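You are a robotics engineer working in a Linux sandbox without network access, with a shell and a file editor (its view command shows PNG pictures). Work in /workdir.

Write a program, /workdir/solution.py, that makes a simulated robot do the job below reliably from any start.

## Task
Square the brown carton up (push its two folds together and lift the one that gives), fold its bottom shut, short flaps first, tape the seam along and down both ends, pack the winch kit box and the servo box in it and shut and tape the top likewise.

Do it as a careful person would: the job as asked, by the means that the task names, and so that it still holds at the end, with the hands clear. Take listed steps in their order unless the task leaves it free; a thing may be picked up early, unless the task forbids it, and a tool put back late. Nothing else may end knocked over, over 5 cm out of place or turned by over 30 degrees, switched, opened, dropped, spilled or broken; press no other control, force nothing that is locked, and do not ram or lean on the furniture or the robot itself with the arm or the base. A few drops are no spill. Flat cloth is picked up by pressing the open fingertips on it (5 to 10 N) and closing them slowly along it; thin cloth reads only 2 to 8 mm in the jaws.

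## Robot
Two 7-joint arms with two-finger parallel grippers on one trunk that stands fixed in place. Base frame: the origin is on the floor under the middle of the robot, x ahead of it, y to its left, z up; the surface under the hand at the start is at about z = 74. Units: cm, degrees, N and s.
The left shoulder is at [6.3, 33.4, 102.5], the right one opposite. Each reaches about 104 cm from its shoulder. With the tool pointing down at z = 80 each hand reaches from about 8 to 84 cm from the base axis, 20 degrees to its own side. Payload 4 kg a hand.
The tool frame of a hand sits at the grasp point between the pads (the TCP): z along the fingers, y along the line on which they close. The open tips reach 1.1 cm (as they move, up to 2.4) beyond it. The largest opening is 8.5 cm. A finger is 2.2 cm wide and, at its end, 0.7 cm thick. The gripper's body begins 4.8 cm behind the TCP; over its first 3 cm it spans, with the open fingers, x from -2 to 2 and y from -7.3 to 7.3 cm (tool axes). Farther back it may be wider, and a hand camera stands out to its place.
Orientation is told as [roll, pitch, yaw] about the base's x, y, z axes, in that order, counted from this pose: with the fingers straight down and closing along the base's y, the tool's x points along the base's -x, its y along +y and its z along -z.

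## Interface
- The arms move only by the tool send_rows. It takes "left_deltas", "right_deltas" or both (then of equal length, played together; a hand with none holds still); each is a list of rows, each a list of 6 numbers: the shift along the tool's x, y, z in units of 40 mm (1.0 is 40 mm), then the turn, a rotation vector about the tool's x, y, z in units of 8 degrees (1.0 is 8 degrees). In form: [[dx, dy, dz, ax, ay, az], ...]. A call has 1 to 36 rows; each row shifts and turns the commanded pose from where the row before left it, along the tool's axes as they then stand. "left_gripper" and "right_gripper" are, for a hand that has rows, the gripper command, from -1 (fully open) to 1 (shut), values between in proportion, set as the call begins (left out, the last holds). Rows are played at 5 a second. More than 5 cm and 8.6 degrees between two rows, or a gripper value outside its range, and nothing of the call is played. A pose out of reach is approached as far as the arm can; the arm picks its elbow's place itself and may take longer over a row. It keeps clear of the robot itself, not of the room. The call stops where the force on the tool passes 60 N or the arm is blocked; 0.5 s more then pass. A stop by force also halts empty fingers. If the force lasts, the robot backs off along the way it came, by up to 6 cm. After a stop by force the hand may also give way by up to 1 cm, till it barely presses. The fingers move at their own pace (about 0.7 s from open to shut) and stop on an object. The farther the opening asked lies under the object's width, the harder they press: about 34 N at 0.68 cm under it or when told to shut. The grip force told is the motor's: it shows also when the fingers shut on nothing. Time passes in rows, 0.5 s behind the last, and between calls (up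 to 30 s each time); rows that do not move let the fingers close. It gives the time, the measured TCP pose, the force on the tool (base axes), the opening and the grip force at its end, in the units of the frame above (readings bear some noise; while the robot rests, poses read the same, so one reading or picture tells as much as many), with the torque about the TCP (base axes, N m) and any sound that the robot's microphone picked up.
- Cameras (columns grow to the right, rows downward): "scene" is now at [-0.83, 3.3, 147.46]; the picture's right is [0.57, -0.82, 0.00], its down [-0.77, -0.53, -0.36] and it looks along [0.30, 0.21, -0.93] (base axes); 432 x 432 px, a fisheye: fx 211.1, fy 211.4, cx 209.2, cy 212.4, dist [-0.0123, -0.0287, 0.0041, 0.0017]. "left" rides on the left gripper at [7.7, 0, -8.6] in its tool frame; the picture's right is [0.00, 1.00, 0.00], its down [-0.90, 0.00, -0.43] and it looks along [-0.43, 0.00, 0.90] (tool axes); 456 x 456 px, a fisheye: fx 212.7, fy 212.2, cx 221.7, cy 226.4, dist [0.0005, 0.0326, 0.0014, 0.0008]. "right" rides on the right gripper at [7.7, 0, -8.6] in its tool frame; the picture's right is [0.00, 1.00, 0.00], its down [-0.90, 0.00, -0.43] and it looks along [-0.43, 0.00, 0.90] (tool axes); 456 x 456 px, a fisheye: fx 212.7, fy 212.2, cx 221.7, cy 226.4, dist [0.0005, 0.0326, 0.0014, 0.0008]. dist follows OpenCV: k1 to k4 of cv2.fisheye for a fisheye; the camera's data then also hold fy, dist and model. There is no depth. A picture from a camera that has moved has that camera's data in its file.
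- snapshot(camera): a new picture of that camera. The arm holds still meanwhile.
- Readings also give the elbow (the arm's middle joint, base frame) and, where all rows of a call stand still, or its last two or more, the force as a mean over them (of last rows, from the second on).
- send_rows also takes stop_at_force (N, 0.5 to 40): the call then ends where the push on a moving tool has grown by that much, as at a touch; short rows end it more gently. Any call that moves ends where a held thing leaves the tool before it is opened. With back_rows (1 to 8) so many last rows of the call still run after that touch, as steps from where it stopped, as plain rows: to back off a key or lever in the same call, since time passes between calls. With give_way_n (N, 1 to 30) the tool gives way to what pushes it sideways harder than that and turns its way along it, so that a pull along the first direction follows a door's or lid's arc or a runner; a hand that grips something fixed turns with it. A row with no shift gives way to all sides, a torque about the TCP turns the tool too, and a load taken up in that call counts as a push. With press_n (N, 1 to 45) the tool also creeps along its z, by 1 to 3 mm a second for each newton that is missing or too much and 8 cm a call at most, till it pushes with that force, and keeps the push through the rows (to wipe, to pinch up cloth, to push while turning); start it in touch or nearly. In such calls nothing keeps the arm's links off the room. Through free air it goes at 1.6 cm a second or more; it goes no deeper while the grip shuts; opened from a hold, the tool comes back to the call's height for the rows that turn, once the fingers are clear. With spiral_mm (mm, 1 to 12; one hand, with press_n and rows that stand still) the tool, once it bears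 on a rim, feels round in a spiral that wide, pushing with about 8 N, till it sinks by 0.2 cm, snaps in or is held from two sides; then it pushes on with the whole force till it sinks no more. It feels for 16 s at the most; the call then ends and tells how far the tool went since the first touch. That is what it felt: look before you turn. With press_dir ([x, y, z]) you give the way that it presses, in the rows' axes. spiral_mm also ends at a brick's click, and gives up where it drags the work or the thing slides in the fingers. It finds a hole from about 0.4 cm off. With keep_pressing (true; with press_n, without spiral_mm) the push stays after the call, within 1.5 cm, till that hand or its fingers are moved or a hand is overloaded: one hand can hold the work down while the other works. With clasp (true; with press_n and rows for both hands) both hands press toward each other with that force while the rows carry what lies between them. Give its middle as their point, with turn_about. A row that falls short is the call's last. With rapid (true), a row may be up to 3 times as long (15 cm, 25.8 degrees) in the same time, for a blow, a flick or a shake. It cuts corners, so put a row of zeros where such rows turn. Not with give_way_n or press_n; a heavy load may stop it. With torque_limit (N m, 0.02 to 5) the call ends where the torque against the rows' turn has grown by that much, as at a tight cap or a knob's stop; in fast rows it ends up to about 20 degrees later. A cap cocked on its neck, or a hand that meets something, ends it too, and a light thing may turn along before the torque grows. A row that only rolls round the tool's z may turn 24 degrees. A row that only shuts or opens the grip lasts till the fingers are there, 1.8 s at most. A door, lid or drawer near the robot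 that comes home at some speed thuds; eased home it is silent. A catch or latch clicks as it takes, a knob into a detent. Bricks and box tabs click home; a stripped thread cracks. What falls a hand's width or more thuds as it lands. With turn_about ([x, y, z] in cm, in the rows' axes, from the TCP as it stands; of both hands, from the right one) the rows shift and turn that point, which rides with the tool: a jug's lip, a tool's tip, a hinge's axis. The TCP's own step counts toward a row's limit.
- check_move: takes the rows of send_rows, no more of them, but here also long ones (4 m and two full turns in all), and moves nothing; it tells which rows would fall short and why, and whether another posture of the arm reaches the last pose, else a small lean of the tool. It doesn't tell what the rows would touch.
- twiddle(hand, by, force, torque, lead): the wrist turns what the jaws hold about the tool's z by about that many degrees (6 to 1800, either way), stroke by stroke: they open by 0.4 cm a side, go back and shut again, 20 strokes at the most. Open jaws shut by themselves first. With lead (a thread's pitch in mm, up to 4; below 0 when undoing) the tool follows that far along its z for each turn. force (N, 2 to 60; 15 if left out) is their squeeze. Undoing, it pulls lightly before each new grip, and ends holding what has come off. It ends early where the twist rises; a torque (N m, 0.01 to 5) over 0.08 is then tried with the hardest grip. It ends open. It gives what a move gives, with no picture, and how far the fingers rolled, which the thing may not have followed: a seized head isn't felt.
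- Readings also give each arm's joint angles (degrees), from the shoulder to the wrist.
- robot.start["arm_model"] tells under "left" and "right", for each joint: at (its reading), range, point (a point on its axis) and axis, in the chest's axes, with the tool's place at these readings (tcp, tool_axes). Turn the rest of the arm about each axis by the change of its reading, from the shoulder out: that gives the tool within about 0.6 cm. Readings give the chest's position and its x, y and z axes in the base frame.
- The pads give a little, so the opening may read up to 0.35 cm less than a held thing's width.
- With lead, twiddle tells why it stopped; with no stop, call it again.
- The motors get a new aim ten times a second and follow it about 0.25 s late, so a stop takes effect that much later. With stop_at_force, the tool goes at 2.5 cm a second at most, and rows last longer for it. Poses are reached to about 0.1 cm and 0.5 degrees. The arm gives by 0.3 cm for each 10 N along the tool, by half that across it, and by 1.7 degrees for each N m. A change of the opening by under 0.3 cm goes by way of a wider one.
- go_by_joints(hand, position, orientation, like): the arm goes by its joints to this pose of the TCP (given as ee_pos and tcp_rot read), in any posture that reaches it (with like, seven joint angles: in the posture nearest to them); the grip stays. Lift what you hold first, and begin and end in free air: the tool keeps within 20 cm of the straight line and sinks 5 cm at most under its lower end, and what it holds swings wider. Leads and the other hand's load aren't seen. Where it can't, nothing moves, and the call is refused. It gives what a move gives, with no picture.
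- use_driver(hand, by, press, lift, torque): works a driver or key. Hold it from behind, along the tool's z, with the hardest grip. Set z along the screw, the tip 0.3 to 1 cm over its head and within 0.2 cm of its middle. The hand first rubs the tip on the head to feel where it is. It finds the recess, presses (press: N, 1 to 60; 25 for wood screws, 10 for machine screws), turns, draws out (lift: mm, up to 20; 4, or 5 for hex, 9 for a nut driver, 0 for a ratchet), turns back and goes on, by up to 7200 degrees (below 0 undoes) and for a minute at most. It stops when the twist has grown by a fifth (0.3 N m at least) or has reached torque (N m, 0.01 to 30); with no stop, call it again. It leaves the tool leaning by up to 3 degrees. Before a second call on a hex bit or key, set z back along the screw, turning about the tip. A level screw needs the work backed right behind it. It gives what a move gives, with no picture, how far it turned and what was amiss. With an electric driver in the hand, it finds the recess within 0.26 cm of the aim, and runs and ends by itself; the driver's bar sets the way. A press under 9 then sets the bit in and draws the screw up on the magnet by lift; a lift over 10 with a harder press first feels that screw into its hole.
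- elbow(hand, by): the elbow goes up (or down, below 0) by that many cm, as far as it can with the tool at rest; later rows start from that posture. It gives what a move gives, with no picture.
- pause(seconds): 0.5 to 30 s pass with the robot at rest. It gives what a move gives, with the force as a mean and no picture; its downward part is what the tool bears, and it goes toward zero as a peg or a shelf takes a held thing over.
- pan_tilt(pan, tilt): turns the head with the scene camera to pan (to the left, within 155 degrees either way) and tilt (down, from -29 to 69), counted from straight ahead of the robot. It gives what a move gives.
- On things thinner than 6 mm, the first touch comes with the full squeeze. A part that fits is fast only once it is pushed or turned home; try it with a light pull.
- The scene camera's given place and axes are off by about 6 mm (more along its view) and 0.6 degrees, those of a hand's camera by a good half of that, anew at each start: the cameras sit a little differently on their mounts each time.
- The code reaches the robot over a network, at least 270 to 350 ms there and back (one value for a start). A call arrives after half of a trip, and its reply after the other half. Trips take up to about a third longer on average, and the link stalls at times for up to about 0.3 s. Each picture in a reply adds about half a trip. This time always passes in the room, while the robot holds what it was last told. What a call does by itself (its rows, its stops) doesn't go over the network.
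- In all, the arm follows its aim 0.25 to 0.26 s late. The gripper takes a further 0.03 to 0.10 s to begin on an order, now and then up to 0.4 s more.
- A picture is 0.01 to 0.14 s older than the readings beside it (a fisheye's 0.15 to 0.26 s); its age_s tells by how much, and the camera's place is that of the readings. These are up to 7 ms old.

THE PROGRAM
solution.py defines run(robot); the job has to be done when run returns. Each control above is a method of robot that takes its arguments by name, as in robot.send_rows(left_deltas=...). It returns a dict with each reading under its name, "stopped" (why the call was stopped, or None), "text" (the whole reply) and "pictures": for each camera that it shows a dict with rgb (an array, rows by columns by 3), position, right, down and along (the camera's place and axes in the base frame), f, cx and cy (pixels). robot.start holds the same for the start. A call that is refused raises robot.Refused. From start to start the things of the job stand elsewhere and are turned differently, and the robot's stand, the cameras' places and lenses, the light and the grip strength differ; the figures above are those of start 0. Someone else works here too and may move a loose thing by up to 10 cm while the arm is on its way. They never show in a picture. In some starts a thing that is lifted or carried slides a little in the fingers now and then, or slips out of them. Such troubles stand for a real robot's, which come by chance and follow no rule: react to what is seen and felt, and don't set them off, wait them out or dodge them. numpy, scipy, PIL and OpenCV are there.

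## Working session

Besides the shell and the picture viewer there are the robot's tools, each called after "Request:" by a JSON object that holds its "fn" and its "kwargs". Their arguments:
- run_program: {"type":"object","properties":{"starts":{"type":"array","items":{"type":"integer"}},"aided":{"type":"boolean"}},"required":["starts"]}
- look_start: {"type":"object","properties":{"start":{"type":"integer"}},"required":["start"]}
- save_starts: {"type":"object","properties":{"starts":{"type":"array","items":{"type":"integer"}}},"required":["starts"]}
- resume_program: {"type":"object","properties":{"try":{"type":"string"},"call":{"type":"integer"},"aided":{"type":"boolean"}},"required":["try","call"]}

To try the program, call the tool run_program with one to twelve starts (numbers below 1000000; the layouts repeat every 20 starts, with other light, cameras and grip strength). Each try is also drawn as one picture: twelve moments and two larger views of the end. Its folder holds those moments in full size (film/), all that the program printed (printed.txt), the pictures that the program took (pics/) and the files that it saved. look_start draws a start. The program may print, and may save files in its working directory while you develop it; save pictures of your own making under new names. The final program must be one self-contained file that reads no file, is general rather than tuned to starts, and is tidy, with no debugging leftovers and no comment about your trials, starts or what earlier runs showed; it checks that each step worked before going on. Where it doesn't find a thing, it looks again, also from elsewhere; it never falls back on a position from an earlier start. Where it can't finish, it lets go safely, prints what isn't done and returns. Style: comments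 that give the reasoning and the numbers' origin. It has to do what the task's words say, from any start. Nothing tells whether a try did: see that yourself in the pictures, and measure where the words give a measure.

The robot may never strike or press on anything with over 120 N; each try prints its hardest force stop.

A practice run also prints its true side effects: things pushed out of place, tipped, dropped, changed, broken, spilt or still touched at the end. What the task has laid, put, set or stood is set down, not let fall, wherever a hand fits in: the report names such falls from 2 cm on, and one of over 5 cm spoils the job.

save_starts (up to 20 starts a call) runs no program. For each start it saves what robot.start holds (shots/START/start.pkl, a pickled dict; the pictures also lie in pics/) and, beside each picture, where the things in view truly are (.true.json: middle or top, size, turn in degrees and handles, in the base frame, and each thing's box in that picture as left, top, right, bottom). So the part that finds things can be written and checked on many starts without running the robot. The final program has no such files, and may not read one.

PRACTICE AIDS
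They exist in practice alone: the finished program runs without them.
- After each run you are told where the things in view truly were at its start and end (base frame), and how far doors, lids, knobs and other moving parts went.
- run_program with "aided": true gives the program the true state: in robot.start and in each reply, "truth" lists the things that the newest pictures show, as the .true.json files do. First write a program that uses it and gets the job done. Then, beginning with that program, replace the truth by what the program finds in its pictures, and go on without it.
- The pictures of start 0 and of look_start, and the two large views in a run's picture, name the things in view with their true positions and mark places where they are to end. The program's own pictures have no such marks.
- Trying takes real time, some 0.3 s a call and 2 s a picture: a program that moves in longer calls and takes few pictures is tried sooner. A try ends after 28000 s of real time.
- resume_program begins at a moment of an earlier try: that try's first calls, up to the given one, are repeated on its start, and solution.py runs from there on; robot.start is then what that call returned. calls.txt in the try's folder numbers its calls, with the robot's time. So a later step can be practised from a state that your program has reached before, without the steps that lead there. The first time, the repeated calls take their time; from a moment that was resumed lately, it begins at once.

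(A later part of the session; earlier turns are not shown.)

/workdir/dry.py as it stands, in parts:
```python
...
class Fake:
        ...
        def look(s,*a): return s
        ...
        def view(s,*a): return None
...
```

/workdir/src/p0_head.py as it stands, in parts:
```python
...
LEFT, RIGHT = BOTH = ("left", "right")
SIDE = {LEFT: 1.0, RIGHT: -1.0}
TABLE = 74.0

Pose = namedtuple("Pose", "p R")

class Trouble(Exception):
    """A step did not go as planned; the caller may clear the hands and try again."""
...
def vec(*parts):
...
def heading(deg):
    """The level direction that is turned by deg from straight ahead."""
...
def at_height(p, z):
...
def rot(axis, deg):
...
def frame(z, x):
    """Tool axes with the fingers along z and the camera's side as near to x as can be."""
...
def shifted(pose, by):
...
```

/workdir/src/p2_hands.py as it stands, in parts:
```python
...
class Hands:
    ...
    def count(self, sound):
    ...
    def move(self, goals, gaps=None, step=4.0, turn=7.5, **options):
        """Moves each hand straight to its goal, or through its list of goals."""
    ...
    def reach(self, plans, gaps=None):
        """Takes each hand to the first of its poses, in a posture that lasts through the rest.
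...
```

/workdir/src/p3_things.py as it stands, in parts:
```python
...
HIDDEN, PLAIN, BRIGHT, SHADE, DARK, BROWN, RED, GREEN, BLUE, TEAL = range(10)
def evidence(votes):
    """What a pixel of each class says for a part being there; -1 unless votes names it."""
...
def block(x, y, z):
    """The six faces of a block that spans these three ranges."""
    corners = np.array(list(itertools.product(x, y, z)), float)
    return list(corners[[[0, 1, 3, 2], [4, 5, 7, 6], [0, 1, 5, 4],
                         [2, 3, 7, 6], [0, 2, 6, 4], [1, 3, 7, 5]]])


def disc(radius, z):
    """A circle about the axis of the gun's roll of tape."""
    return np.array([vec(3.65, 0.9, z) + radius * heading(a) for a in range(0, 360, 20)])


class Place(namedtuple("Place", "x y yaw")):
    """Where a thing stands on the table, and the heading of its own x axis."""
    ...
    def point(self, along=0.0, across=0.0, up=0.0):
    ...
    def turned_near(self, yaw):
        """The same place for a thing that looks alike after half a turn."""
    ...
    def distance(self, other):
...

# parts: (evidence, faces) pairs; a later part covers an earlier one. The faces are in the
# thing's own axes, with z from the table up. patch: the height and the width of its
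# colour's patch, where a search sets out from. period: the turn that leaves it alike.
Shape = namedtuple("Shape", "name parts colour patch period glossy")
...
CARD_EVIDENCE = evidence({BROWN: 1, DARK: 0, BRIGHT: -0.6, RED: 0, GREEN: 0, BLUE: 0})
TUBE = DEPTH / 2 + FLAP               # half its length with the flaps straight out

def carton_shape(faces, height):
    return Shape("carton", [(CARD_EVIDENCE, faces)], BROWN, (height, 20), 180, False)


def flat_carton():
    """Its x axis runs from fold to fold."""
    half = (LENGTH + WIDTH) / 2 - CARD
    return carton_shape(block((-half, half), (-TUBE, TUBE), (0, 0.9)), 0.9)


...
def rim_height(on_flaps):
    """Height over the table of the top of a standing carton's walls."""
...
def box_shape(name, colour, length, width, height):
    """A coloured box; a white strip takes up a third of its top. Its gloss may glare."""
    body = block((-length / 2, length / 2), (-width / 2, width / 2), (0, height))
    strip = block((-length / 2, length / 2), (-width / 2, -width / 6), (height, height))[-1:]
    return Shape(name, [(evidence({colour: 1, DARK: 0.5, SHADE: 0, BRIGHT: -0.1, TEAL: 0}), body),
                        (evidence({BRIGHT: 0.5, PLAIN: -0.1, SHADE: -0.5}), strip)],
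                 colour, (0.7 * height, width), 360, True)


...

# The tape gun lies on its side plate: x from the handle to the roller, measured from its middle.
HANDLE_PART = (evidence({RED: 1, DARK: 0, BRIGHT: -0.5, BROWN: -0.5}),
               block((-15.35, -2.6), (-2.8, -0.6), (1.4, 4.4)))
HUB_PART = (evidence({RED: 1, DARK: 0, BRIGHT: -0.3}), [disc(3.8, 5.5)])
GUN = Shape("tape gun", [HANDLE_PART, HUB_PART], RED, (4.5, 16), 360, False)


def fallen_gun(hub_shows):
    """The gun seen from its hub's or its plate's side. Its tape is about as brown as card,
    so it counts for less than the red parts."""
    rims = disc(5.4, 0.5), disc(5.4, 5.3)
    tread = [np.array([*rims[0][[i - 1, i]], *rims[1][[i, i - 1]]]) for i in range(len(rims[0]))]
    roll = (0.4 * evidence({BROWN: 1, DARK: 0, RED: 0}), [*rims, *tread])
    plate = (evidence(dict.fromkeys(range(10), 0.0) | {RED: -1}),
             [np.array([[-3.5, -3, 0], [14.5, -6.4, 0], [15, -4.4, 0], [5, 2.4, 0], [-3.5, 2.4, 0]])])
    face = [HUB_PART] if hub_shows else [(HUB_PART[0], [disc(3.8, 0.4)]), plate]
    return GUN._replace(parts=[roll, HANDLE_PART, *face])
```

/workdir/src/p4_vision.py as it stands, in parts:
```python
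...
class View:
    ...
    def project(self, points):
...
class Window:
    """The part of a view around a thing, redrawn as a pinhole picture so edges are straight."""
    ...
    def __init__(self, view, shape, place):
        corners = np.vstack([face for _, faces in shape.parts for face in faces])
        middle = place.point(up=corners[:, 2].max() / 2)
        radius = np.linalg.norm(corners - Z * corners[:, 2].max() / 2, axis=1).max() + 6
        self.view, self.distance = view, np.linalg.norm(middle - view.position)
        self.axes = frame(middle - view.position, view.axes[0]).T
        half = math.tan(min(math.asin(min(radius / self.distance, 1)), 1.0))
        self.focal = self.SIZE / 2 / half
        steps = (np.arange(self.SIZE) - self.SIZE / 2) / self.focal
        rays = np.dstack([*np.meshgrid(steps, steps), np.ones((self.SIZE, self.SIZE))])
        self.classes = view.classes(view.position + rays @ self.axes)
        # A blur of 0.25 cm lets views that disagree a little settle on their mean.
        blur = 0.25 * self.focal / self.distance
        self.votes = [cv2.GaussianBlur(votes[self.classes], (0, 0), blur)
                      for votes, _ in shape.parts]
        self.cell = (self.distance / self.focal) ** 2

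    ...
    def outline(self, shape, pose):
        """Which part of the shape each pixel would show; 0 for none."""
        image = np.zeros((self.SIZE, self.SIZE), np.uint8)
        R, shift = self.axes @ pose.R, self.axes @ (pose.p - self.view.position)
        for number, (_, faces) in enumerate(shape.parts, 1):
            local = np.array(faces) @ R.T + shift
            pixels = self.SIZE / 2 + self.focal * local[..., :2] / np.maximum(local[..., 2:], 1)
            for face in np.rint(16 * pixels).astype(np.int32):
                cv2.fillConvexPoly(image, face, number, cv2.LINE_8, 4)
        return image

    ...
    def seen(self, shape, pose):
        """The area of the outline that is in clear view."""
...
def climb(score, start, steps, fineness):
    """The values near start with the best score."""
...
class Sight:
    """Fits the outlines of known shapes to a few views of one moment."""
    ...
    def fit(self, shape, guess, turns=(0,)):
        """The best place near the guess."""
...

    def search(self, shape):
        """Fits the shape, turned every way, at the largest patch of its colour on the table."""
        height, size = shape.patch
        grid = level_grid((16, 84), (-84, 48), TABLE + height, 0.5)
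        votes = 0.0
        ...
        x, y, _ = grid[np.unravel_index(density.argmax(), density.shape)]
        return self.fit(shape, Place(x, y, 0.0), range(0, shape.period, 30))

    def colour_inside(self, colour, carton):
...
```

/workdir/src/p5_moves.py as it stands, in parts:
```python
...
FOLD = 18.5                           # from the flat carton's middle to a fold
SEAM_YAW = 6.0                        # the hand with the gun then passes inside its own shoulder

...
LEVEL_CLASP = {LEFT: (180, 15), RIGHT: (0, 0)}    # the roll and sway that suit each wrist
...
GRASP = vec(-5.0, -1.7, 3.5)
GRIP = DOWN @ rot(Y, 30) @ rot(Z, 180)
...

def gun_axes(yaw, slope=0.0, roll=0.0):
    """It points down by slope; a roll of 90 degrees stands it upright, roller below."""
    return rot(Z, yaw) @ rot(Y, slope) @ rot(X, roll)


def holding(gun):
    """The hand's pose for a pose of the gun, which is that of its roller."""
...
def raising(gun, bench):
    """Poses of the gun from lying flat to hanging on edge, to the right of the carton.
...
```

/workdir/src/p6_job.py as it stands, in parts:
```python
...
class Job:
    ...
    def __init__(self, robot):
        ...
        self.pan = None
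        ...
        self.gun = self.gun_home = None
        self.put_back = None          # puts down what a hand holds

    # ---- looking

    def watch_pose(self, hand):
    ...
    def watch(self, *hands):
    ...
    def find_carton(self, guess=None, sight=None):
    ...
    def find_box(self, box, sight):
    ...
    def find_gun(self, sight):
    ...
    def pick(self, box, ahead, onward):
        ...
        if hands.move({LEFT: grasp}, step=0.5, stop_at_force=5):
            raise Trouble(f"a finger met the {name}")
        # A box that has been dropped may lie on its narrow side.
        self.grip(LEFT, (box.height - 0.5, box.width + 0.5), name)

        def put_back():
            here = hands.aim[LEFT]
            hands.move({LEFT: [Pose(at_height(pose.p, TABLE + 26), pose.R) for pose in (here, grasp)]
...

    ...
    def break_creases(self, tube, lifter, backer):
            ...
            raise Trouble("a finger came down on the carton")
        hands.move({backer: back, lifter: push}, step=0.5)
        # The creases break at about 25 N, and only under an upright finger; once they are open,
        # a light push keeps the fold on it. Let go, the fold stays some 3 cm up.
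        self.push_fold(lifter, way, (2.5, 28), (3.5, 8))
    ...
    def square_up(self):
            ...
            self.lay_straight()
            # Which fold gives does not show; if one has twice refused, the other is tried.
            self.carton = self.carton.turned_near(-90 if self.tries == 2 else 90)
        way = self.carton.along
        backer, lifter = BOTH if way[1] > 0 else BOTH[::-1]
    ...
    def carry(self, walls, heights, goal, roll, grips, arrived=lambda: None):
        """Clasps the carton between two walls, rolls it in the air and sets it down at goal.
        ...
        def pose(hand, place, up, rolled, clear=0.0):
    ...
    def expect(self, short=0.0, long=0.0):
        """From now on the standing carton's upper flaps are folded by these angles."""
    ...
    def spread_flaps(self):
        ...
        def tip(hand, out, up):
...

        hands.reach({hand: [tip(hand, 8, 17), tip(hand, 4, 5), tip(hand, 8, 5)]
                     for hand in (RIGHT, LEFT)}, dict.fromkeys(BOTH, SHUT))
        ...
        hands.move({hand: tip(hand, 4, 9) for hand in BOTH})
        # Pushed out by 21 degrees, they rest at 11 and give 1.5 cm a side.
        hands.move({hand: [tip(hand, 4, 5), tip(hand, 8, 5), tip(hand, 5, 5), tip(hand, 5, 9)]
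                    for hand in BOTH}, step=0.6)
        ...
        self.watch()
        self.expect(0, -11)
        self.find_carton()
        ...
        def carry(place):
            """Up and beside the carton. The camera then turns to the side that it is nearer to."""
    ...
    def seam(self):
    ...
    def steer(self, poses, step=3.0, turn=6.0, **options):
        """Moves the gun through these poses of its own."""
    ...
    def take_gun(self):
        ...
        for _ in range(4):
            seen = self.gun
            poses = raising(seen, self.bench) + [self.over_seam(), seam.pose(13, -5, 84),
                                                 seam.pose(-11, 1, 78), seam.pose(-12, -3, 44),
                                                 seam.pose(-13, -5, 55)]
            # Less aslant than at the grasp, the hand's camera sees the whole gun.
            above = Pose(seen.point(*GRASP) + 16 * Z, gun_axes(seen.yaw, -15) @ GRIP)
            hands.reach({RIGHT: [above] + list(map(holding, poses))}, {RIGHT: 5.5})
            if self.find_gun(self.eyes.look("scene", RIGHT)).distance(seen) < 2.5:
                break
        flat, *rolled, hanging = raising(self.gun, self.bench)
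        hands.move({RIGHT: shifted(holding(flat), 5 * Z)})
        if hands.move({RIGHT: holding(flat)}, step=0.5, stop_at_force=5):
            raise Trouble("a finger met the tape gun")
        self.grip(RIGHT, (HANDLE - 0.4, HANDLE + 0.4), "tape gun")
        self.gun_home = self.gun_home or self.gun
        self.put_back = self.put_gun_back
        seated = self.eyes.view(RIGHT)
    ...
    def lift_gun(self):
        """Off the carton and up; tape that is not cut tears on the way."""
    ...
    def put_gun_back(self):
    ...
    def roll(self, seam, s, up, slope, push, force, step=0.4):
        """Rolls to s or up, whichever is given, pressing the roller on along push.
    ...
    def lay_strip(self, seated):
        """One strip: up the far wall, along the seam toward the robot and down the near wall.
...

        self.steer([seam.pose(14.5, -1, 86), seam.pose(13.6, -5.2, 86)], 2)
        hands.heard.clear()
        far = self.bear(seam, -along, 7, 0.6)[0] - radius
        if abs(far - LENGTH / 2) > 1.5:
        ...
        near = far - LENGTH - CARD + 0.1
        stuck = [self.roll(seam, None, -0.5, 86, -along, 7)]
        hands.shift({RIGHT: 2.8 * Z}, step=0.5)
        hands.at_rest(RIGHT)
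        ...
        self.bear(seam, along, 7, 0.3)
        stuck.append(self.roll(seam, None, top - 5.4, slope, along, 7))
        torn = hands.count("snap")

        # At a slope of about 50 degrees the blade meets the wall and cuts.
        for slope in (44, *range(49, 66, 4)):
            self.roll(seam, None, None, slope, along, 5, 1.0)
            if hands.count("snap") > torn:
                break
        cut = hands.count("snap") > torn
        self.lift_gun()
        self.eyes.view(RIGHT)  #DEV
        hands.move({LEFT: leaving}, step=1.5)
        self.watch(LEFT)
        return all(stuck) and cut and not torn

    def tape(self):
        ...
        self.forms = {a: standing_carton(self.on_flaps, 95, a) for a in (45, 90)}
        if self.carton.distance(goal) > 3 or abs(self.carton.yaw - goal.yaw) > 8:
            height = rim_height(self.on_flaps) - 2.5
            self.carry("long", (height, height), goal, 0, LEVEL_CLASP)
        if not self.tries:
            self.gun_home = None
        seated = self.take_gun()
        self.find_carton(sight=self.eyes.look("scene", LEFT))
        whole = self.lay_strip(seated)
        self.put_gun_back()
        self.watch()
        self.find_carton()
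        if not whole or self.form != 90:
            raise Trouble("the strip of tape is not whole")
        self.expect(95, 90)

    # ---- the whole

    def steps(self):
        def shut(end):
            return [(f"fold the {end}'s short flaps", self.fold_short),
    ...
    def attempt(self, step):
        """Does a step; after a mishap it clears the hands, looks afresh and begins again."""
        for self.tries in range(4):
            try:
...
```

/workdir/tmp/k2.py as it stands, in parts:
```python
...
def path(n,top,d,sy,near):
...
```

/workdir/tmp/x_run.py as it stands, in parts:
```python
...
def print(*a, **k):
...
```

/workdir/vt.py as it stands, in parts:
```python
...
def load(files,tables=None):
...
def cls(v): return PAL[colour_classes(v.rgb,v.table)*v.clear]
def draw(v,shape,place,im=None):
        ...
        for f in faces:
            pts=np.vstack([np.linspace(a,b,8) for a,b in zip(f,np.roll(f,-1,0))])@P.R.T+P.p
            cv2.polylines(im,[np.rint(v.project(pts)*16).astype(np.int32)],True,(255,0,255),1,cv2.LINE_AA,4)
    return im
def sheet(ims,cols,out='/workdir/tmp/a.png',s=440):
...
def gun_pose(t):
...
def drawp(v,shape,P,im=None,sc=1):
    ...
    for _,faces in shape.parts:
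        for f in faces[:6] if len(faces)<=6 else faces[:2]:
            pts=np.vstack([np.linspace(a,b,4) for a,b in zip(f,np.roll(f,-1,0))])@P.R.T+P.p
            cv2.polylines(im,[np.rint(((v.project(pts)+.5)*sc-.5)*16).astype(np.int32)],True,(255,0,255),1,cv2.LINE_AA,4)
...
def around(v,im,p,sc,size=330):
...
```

```bash
cd /workdir && cp -r src old/src_066 && python3 - <<'E'
import re
p='src/p6_job.py'; s=open(p).read()
def rep(a,b):
    global s
    assert s.count(a)==1,(s.count(a),a); s=s.replace(a,b)
rep("""        self.put_back = None          # puts down what a hand holds
""","""        self.put_back = None          # puts down what a hand holds
        self.pushes = 0               # how often the flat carton's folds have been pushed
        self.taped = False            # the present seam has its strip
""")
rep("""            # Which fold gives does not show; if one has twice refused, the other is tried.
            self.carton = self.carton.turned_near(-90 if self.tries == 2 else 90)
""","""            # Which fold gives does not show; if one has twice refused, the other is tried.
            self.carton = self.carton.turned_near(-90 if self.pushes % 3 == 2 else 90)
""")
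rep("""        hands.move({backer: back, lifter: push}, step=0.5)
""","""        hands.move({backer: back, lifter: push}, step=0.5)
        self.pushes += 1
""")
rep("""            raise Trouble(f"a finger met the {name}")
        # A box""","""            raise Trouble(f"a finger met the {name}")
        # The fingers would not feel a late shift along the box. The carton has 1.5 cm to spare.
        shift = self.find_box(box, self.eyes.look("scene", LEFT)).point() - place.point()
        if abs(shift @ place.along) > 1.2:
            raise Trouble(f"the {name} has been moved")
        # A box""")
rep("""        hands.reach({hand: [tip(hand, 8, 17), tip(hand, 4, 5), tip(hand, 8, 5)]""","""        hands.reach({hand: [tip(hand, 8, 17), tip(hand, 4, 5), tip(hand, 8.7, 5)]""")
rep("""        # Pushed out by 21 degrees, they rest at 11 and give 1.5 cm a side.
        hands.move({hand: [tip(hand, 4, 5), tip(hand, 8, 5), tip(hand, 5, 5), tip(hand, 5, 9)]""","""        # Pushed out by 27 degrees, they rest at about 8 and give 1 cm a side.
        hands.move({hand: [tip(hand, 4, 5), tip(hand, 8.7, 5), tip(hand, 5, 5), tip(hand, 5, 9)]""")
rep("self.expect(0, -11)","self.expect(0, -6)")
rep("""        flat, *rolled, hanging = raising(self.gun, self.bench)
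        hands.move({RIGHT: shifted(holding(flat), 5 * Z)})
""","""        seen = self.gun
        flat, *rolled, hanging = raising(seen, self.bench)
        hands.move({RIGHT: Pose(seen.point(*GRASP) + 7 * Z, gun_axes(seen.yaw, -15) @ GRIP)})
        if self.find_gun(self.eyes.look("scene", RIGHT)).distance(seen) > 1.5:
            raise Trouble("the tape gun has been moved")
        hands.move({RIGHT: shifted(holding(flat), 5 * Z)})
""")
rep("self.gun_home = self.gun_home or self.gun\n","self.gun_home = self.gun_home or seen\n")
rep("""        self.steer([seam.pose(14.5, -1, 86), seam.pose(13.6, -5.2, 86)], 2)
        hands.heard.clear()
""","""        self.steer([seam.pose(14.5, -1, 86), seam.pose(13.6, -LEG, 86)], 2)
""")
rep("""        stuck = [self.roll(seam, None, -0.5, 86, -along, 7)]
""","""        # A tear at either very end of the strip does no harm.
        self.roll(seam, None, 0.8 - LEG, 86, -along, 7)
        hands.heard.clear()
        stuck = [self.roll(seam, None, -0.5, 86, -along, 7)]
""")
rep("""        stuck.append(self.roll(seam, None, top - 5.4, slope, along, 7))
        torn = hands.count("snap")

        # At a slope of about 50 degrees the blade meets the wall and cuts.
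        for slope in (44, *range(49, 66, 4)):
            self.roll(seam, None, None, slope, along, 5, 1.0)
            if hands.count("snap") > torn:
                break
        cut = hands.count("snap") > torn
        self.lift_gun()
        self.eyes.view(RIGHT)  #DEV
        hands.move({LEFT: leaving}, step=1.5)
        self.watch(LEFT)
        return all(stuck) and cut and not torn
""","""        stuck.append(self.roll(seam, None, top + 0.8 - LEG, slope, along, 7))
        torn = hands.count("snap")
        self.roll(seam, None, top - LEG, slope, along, 7)

        # At a slope of about 50 degrees the blade meets the wall and cuts.
        hands.heard.clear()
        for slope in (44, *range(49, 66, 4)):
            self.roll(seam, None, None, slope, along, 5, 1.0)
            if hands.count("snap"):
                self.taped = all(stuck) and not torn
                break
        self.lift_gun()
        hands.move({LEFT: leaving}, step=1.5)
        self.watch(LEFT)
""")
rep("""        stuck = [self.roll(seam, None, -0.5, 86, -along, 7)]
        hands.shift""","""        stuck = [self.roll(seam, None, -0.5, 86, -along, 7)]
        hands.shift""")
rep("""        if self.carton.distance(goal) > 3 or abs(self.carton.yaw - goal.yaw) > 8:
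            height = rim_height(self.on_flaps) - 2.5
            self.carry("long", (height, height), goal, 0, LEVEL_CLASP)
        if not self.tries:
            self.gun_home = None
        seated = self.take_gun()
        self.find_carton(sight=self.eyes.look("scene", LEFT))
        whole = self.lay_strip(seated)
        self.put_gun_back()
        self.watch()
        self.find_carton()
        if not whole or self.form != 90:
            raise Trouble("the strip of tape is not whole")
""","""        if not self.tries:
            self.gun_home, self.taped = None, False
        if not self.taped:
            if self.carton.distance(goal) > 3 or abs(self.carton.yaw - goal.yaw) > 8:
                height = rim_height(self.on_flaps) - 2.5
                self.carry("long", (height, height), goal, 0, LEVEL_CLASP)
            seated = self.take_gun()
            self.find_carton(sight=self.eyes.look("scene", LEFT))
            self.lay_strip(seated)
            self.put_gun_back()
            self.watch()
            self.find_carton()
        self.taped = self.taped and self.form == 90
        if not self.taped:
            raise Trouble("the strip of tape is not whole")
""")
rep("for self.tries in range(4):","for self.tries in range(TRIES):")
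open(p,'w').write(s)
p='src/p5_moves.py'; s=open(p).read()
rep("""SEAM_YAW = 6.0 ""","""LEG = 4.9                             # the tape runs half-way down each end, as the leaflet shows
SEAM_YAW = 6.0 """)
open(p,'w').write(s)
p='src/p0_head.py'; s=open(p).read()
rep("TABLE = 74.0\n","TABLE = 74.0\nTRIES = 7                             # at each step, before the job is given up\n")
open(p,'w').write(s)
E
grep -n "rip" runs/064_start15/log.txt | cut -c1-200 | head -12; ./rs.py
```

```text
153:  #158 358s send14 press_n=7 R[58.0,-12.6,106.1] F[4.4,-0.3,-4.0] g2.25 q[-28,79,-43,77,-66,93,-37] !! heard: rip
154:  #159 361s send14 press_n=7 R[58.0,-12.5,110.8] F[5.1,-0.1,-1.2] g2.3 q[-29,74,-45,80,-69,91,-40] !! heard: rip, rip
155:  #160 363s send6  R[57.7,-12.5,113.5] F[-0.4,0.5,-4.6] g2.2 q[-30,71,-46,82,-71,90,-43] !! heard: rip
159:  #164 374s send10 press_n=8 R[49.7,-13.2,112.1] F[0.2,-0.6,3.7] g2.2 q[-35,69,-46,96,-67,90,-27] !! heard: rip, rip
166:  #171 393s send28 press_n=8 R[33.1,-14.9,112.1] F[0.6,0.4,3.0] g2.2 q[-45,64,-44,125,-60,86,-6] !! heard: rip, rip, rip, rip
170:  #175 401s send14 stop_at_force=2.5 R[16.4,-16.4,101.1] F[-0.4,-0.1,-4.3] g2.2 q[-51,71,-45,135,-28,67,39] !! heard: rip | stopped in row 6 (right hand): the force on the tool changed by as much 
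172:  #177 408s send11 press_n=7 R[16.9,-16.5,97.1] F[-8.1,-0.8,-2.3] g2.2 q[-49,77,-41,131,-24,65,41] !! heard: rip, rip
335:  #348 799s send14 press_n=7 R[55.2,-12.3,99.1] F[5.3,0.8,-4.3] g2.24 q[-27,86,-40,76,-60,95,-32] !! heard: rip
336:  #349 802s send13 press_n=7 R[55.4,-12.5,103.6] F[4.2,0.3,-2.5] g2.32 q[-28,81,-42,80,-63,94,-35] !! heard: rip, rip
337:  #350 804s send6  R[55.3,-12.5,106.2] F[-0.7,0.0,-3.8] g2.21 q[-29,78,-42,82,-65,92,-37] !! heard: rip
341:  #354 816s send10 press_n=8 R[46.9,-13.5,104.9] F[1.2,0.4,4.2] g2.21 q[-34,77,-41,97,-60,91,-22] !! heard: rip, rip
348:  #361 834s send28 press_n=8 R[30.6,-16.0,104.8] F[-0.8,0.1,3.9] g2.21 q[-44,75,-37,124,-50,84,1] !! heard: rip, rip, rip, rip
checked
```

```bash
cd /workdir && python3 - <<'E'
def edit(p,pairs):
    s=open(p).read()
    for a,b in pairs:
        assert s.count(a)==1,(s.count(a),a); s=s.replace(a,b)
    open(p,'w').write(s)
open('tmp/ed.py','w').write('''def edit(p,*pairs):
    p='/workdir/src/'+p; s=open(p).read()
    for a,b in pairs:
        assert s.count(a)==1,(s.count(a),a); s=s.replace(a,b)
    open(p,'w').write(s)
''')
edit('src/p3_things.py',[
("""    return np.array([vec(3.65, 0.9, z) + radius * heading(a) for a in range(0, 360, 20)])
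""","""    return np.array([at_height(ROLL, z) + radius * heading(a) for a in range(0, 360, 20)])
"""),
("""def disc(radius, z):
    \"\"\"A circle about the axis of the gun's roll of tape.\"\"\"
    return np.array([at_height(ROLL, z) + radius * heading(a) for a in range(0, 360, 20)])


""",""),
("""# The tape gun lies on its side plate: x from the handle to the roller, measured from its middle.
""","""# The tape gun lies on its side plate: x from the handle to the roller, measured from its middle.
ROLL, ROLL_RADIUS = vec(3.65, 0.9, 2.9), 5.4


def gun_axes(yaw, slope=0.0, roll=0.0):
    \"\"\"It points down by slope; a roll of 90 degrees stands it upright, roller below.\"\"\"
    return rot(Z, yaw) @ rot(Y, slope) @ rot(X, roll)


def disc(radius, z):
    \"\"\"A circle about the axis of the roll of tape.\"\"\"
    return np.array([at_height(ROLL, z) + radius * heading(a) for a in range(0, 360, 20)])


"""),
("rims = disc(5.4, 0.5), disc(5.4, 5.3)","rims = disc(ROLL_RADIUS, 0.5), disc(ROLL_RADIUS, 5.3)"),
("""    return GUN._replace(parts=[roll, HANDLE_PART, *face])""","""    return GUN._replace(parts=[roll, HANDLE_PART, *face])


# How it can come to rest: the height of the roll's middle, its slope and its roll.
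GUN_RESTS = ((2.9, 0, 0), (2.9, 0, 180), (5.4, -16, -90), (5.4, 22, -90), (5.8, -7, 90))
"""),
])
edit('src/p5_moves.py',[
("""def gun_axes(yaw, slope=0.0, roll=0.0):
    \"\"\"It points down by slope; a roll of 90 degrees stands it upright, roller below.\"\"\"
    return rot(Z, yaw) @ rot(Y, slope) @ rot(X, roll)


""",""),
])
edit('src/p4_vision.py',[
("""    def search(self, shape):
        \"\"\"Fits the shape, turned every way, at the largest patch of its colour on the table.\"\"\"
""","""    def patch(self, shape):
        \"\"\"Where the largest patch of the shape's colour lies on the table.\"\"\"
"""),
("""        return self.fit(shape, Place(x, y, 0.0), range(0, shape.period, 30))
""","""        return Place(x, y, 0.0)

    def search(self, shape):
        return self.fit(shape, self.patch(shape), range(0, shape.period, 30))

    def gun_at_rest(self):
        \"\"\"The pose of a gun that may lie any way round; None if nothing like it shows.\"\"\"
        def pose(x, y, yaw, up, slope, roll):
            R = gun_axes(yaw, slope, roll)
            return Pose(vec(x, y, TABLE + up) - R @ ROLL, R)

        def total(measure, values):
            gun = pose(*values)
            return sum(weight * measure(window, sides[int((window.view.position - gun.p) @ gun.R[:, 2] > 3)], gun)
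                       for window, weight in windows)

        def score(values):
            return total(Window.score, values)

        sides, spot = [fallen_gun(False), fallen_gun(True)], self.patch(GUN)
        windows = self.windows(sides[0], spot)
        rough = sorted(([*climb(lambda place: score([*place, *rest]), spot._replace(yaw=yaw), (3, 3, 20), 0.2), *rest]
                        for rest in GUN_RESTS for yaw in range(0, 360, 45)), key=score)
        windows = self.windows(sides[0], Place(*pose(*rough[-1]).p[:2], 0.0))
        best = max((climb(score, start, (1, 1, 5, 0.7, 5, 8), 0.1) for start in rough[-4:]), key=score)
        self.q = score(best) / total(Window.seen, best), best, [round(score(r) / score(best), 2) for r in rough[-4:]]
        return pose(*best) if score(best) > 0.2 * total(Window.seen, best) else None
"""),
])
E
cat > tmp/t4.py <<'E'
import sys; sys.path.insert(0,'/workdir')
from vt import *
ims=[]
sets=[sorted(glob.glob(f'runs/066_start{s}/v*_d{k}_*.pkl'))[-3:] for s in (0,12,34,17) for k in range(3)]
sets+=[sorted(glob.glob(d+'/v*_s00_*.pkl'))[:3] for d in sorted(glob.glob('runs/064*'))]
sets+=[sorted(glob.glob('runs/064_start26/v*.pkl'))[-3:]]
for fs in sets:
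    if len(fs)<3: continue
    vs,T=load(fs); P,a,f=gun_pose(T['red tape gun']); t0=time.time()
    S=Sight(vs); G=S.gun_at_rest(); print(fs[0][5:28],a,S.q[0].round(2),S.q[1],S.q[2],f't{time.time()-t0:.1f}',None if G is None else (G.p+G.R@vec(-13.4,-1.7,2.9))-(P.p+P.R@vec(-13.4,-1.7,2.9)))
E
python3 tmp/t4.py
```

```text
Traceback (most recent call last):
  File "/workdir/tmp/t4.py", line 10, in <module>
    S=Sight(vs); G=S.gun_at_rest(); print(fs[0][5:28],a,S.q[0].round(2),S.q[1],S.q[2],f't{time.time()-t0:.1f}',None if G is None else (G.p+G.R@vec(-13.4,-1.7,2.9))-(P.p+P.R@vec(-13.4,-1.7,2.9)))
                   ~~~~~~~~~~~~~^^
  File "sol", line 754, in gun_at_rest
  File "sol", line 754, in <genexpr>
  File "sol", line 660, in climb
  File "sol", line 660, in <lambda>
  File "sol", line 754, in <lambda>
  File "sol", line 750, in score
  File "sol", line 746, in total
  File "sol", line 746, in <genexpr>
  File "sol", line 643, in score
  File "sol", line 635, in outline
ValueError: setting an array element with a sequence. The requested array has an inhomogeneous shape after 1 dimensions. The detected shape was (20,) + inhomogeneous part.
```

```bash
cd /workdir && python3 - <<'E'
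import sys; sys.path.insert(0,'tmp')
from ed import edit
edit('p3_things.py',
('''    """The six faces of a block that spans these three ranges."""
    corners = np.array(list(itertools.product(x, y, z)), float)
    return list(corners[[[0, 1, 3, 2], [4, 5, 7, 6], [0, 1, 5, 4],
                         [2, 3, 7, 6], [0, 2, 6, 4], [1, 3, 7, 5]]])
''','''    """The corners of a block that spans these three ranges."""
    return np.array(list(itertools.product(x, y, z)), float)
'''),
("""# parts: (evidence, faces) pairs; a later part covers an earlier one. The faces are in the
# thing's own axes, with z from the table up. patch: the height and the width of its
# colour's patch, where a search sets out from. period: the turn that leaves it alike.""",
"""# parts: (evidence, pieces) pairs; a later part covers an earlier one. A piece is convex and given
# by its corners in the thing's own axes, with z from the table up. patch: the height and the
# width of its colour's patch, where a search sets out from. period: the turn that leaves it alike."""),
("""def carton_shape(faces, height):
    return Shape("carton", [(CARD_EVIDENCE, faces)]""","""def carton_shape(pieces, height):
    return Shape("carton", [(CARD_EVIDENCE, pieces)]"""),
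("carton_shape(block((-half, half), (-TUBE, TUBE), (0, 0.9)), 0.9)","carton_shape([block((-half, half), (-TUBE, TUBE), (0, 0.9))], 0.9)"),
("(height, height))[-1:]","(height, height))"),
("TEAL: 0}), body),","TEAL: 0}), [body]),"),
("SHADE: -0.5}), strip)]","SHADE: -0.5}), [strip])]"),
("               block((-15.35, -2.6), (-2.8, -0.6), (1.4, 4.4)))","               [block((-15.35, -2.6), (-2.8, -0.6), (1.4, 4.4))])"),
("""    rims = disc(ROLL_RADIUS, 0.5), disc(ROLL_RADIUS, 5.3)
    tread = [np.array([*rims[0][[i - 1, i]], *rims[1][[i, i - 1]]]) for i in range(len(rims[0]))]
    roll = (0.4 * evidence({BROWN: 1, DARK: 0, RED: 0}), [*rims, *tread])
""","""    roll = (0.4 * evidence({BROWN: 1, DARK: 0, RED: 0}),
            [np.vstack([disc(ROLL_RADIUS, 0.5), disc(ROLL_RADIUS, 5.3)])])
"""))
edit('p4_vision.py',
("corners = np.vstack([face for _, faces in shape.parts for face in faces])","corners = np.vstack([piece for _, pieces in shape.parts for piece in pieces])"),
("""        for number, (_, faces) in enumerate(shape.parts, 1):
            local = np.array(faces) @ R.T + shift""","""        for number, (_, pieces) in enumerate(shape.parts, 1):
            local = np.array(pieces) @ R.T + shift"""),
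("""            for face in np.rint(16 * pixels).astype(np.int32):
                cv2.fillConvexPoly(image, face, number, cv2.LINE_8, 4)""","""            for piece in np.rint(16 * pixels).astype(np.int32):
                cv2.fillConvexPoly(image, cv2.convexHull(piece), number, cv2.LINE_8, 4)"""))
s=open('vt.py').read()
s=s.replace("""            pts=np.vstack([np.linspace(a,b,8) for a,b in zip(f,np.roll(f,-1,0))])@P.R.T+P.p
            cv2.polylines(im,[np.rint(v.project(pts)*16).astype(np.int32)]""","""            pts=hullpts(v,f@P.R.T+P.p)
            cv2.polylines(im,[np.rint(v.project(pts)*16).astype(np.int32)]""")
s=s.replace("""            pts=np.vstack([np.linspace(a,b,4) for a,b in zip(f,np.roll(f,-1,0))])@P.R.T+P.p""","""            pts=hullpts(v,f@P.R.T+P.p)""").replace("faces[:6] if len(faces)<=6 else faces[:2]","faces")
s+='''
def hullpts(v,f):
    A=frame(f.mean(0)-v.position,v.axes[0]).T; l=(f-v.position)@A.T
    f=f[cv2.convexHull((1000*l[:,:2]/l[:,2:]).astype(np.float32),returnPoints=False)[:,0]]
    return np.vstack([np.linspace(a,b,6) for a,b in zip(f,np.roll(f,-1,0))])
'''
open('vt.py','w').write(s)
E
python3 tmp/t4.py
```

```text
066_start0/v020_d0_scen [-178.85   -3.23  177.64] 0.34 [ 56.24 -59.23 163.04   2.02  -2.42  -9.72] [np.float64(0.24), np.float64(0.74), np.float64(0.75), np.float64(0.76)] t7.5 [-0.21 -0.62 -0.14]
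066_start12/v023_d0_sce [-66.98 -17.   -90.  ] 0.34 [ 43.49  -7.8  113.53   4.76  11.09  85.38] [np.float64(0.55), np.float64(0.59), np.float64(0.69), np.float64(0.67)] t6.9 [ 3.77 -8.37  2.59]
066_start34/v022_d0_sce [-157.51   23.77   89.91] 0.38 [100.87 -31.99 172.1    0.16  13.88 190.13] [np.float64(-3.31), np.float64(0.15), np.float64(0.16), np.float64(-1.61)] t6.8 [45.84 -8.64 -5.65]
066_start17/v023_d0_rig [-157.67   87.97  195.98] nan [ 19.78 -60.78 114.07   5.8   -7.    90.  ] [np.float64(nan), np.float64(nan), np.float64(nan), np.float64(nan)] t4.4 None
066_start17/v053_d1_sce [165.12 -19.42 -89.98] 0.36 [ 82.68 -92.19 114.2    5.86  26.67 -87.08] [np.float64(-0.9), np.float64(0.0), np.float64(0.9), np.float64(0.93)] t7.3 [  6.8  -57.57  13.69]
064_start15/v004_s00_sc [4.71 0.   0.  ] 0.6 [ 49.67 -64.66 364.17   2.46   0.74   2.08] [np.float64(0.21), np.float64(0.35), np.float64(0.36), np.float64(0.97)] t7.4 [ 0.47 -0.09 -0.31]
064_start26/v005_s00_sc [-0.05 -0.   -0.  ] 0.64 [ 51.25 -52.38   0.51   2.52   1.32  -0.21] [np.float64(0.37), np.float64(0.44), np.float64(0.93), np.float64(0.97)] t5.5 [ 0.23 -0.34  0.02]
064_start34/v005_s00_sc [ 9.99 -0.    0.  ] 0.62 [ 50.63 -43.56  10.46   2.73  -0.02  -0.48] [np.float64(0.34), np.float64(0.39), np.float64(0.39), np.float64(0.97)] t6.4 [ 0.34  0.29 -0.15]
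064_start4/v005_s00_sce [-0.05 -0.   -0.  ] 0.63 [ 43.96 -50.8  360.2    2.1    0.92  -1.81] [np.float64(0.28), np.float64(0.29), np.float64(0.82), np.float64(0.93)] t6.0 [-0.17 -0.27 -0.45]
064_start26/v547_s15_sc [-105.91   -0.      0.  ] 0.7 [ 64.17 -25.21 255.21   2.88  -0.01  -1.76] [np.float64(0.88), np.float64(0.88), np.float64(0.92), np.float64(0.97)] t6.9 [-0.23 -0.22  0.06]sol:755: RuntimeWarning: invalid value encountered in scalar divide
```

```bash
cd /workdir && cat > tmp/t5.py <<'E'
import sys; sys.path.insert(0,'/workdir')
from vt import *
ims=[]
for s,k in ((0,0),(12,0),(34,0),(17,1)):
    fs=sorted(glob.glob(f'runs/066_start{s}/v*_d{k}_*.pkl'))[-3:]
    vs,T=load(fs); P,a,f=gun_pose(T['red tape gun']); print(fs,T['red tape gun']['centre'],Sight(vs).patch(GUN))
    v=vs[0]; ims+=[v.rgb,around(v,cv2.resize(cls(v),None,fx=3,fy=3,interpolation=0),P.p,3),vs[2].rgb]
sheet([ims[i*3+j] for j in range(3) for i in range(4)],4,s=360)
E
python3 tmp/t5.py
```

```text
['runs/066_start0/v020_d0_scene.pkl', 'runs/066_start0/v021_d0_left.pkl', 'runs/066_start0/v022_d0_right.pkl'] [60.1, -59.7, 76.7] Place(x=np.float64(67.0), y=np.float64(-56.0), yaw=0.0)
['runs/066_start12/v023_d0_scene.pkl', 'runs/066_start12/v024_d0_left.pkl', 'runs/066_start12/v025_d0_right.pkl'] [52.0, -27.4, 79.2] Place(x=np.float64(49.5), y=np.float64(-20.5), yaw=0.0)
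['runs/066_start34/v022_d0_scene.pkl', 'runs/066_start34/v023_d0_left.pkl', 'runs/066_start34/v024_d0_right.pkl'] [59.0, -33.1, 80.5] Place(x=np.float64(70.0), y=np.float64(-32.5), yaw=0.0)
['runs/066_start17/v053_d1_scene.pkl', 'runs/066_start17/v054_d1_left.pkl', 'runs/066_start17/v055_d1_right.pkl'] [69.0, -44.0, 79.0] Place(x=np.float64(79.5), y=np.float64(-47.0), yaw=0.0)
```

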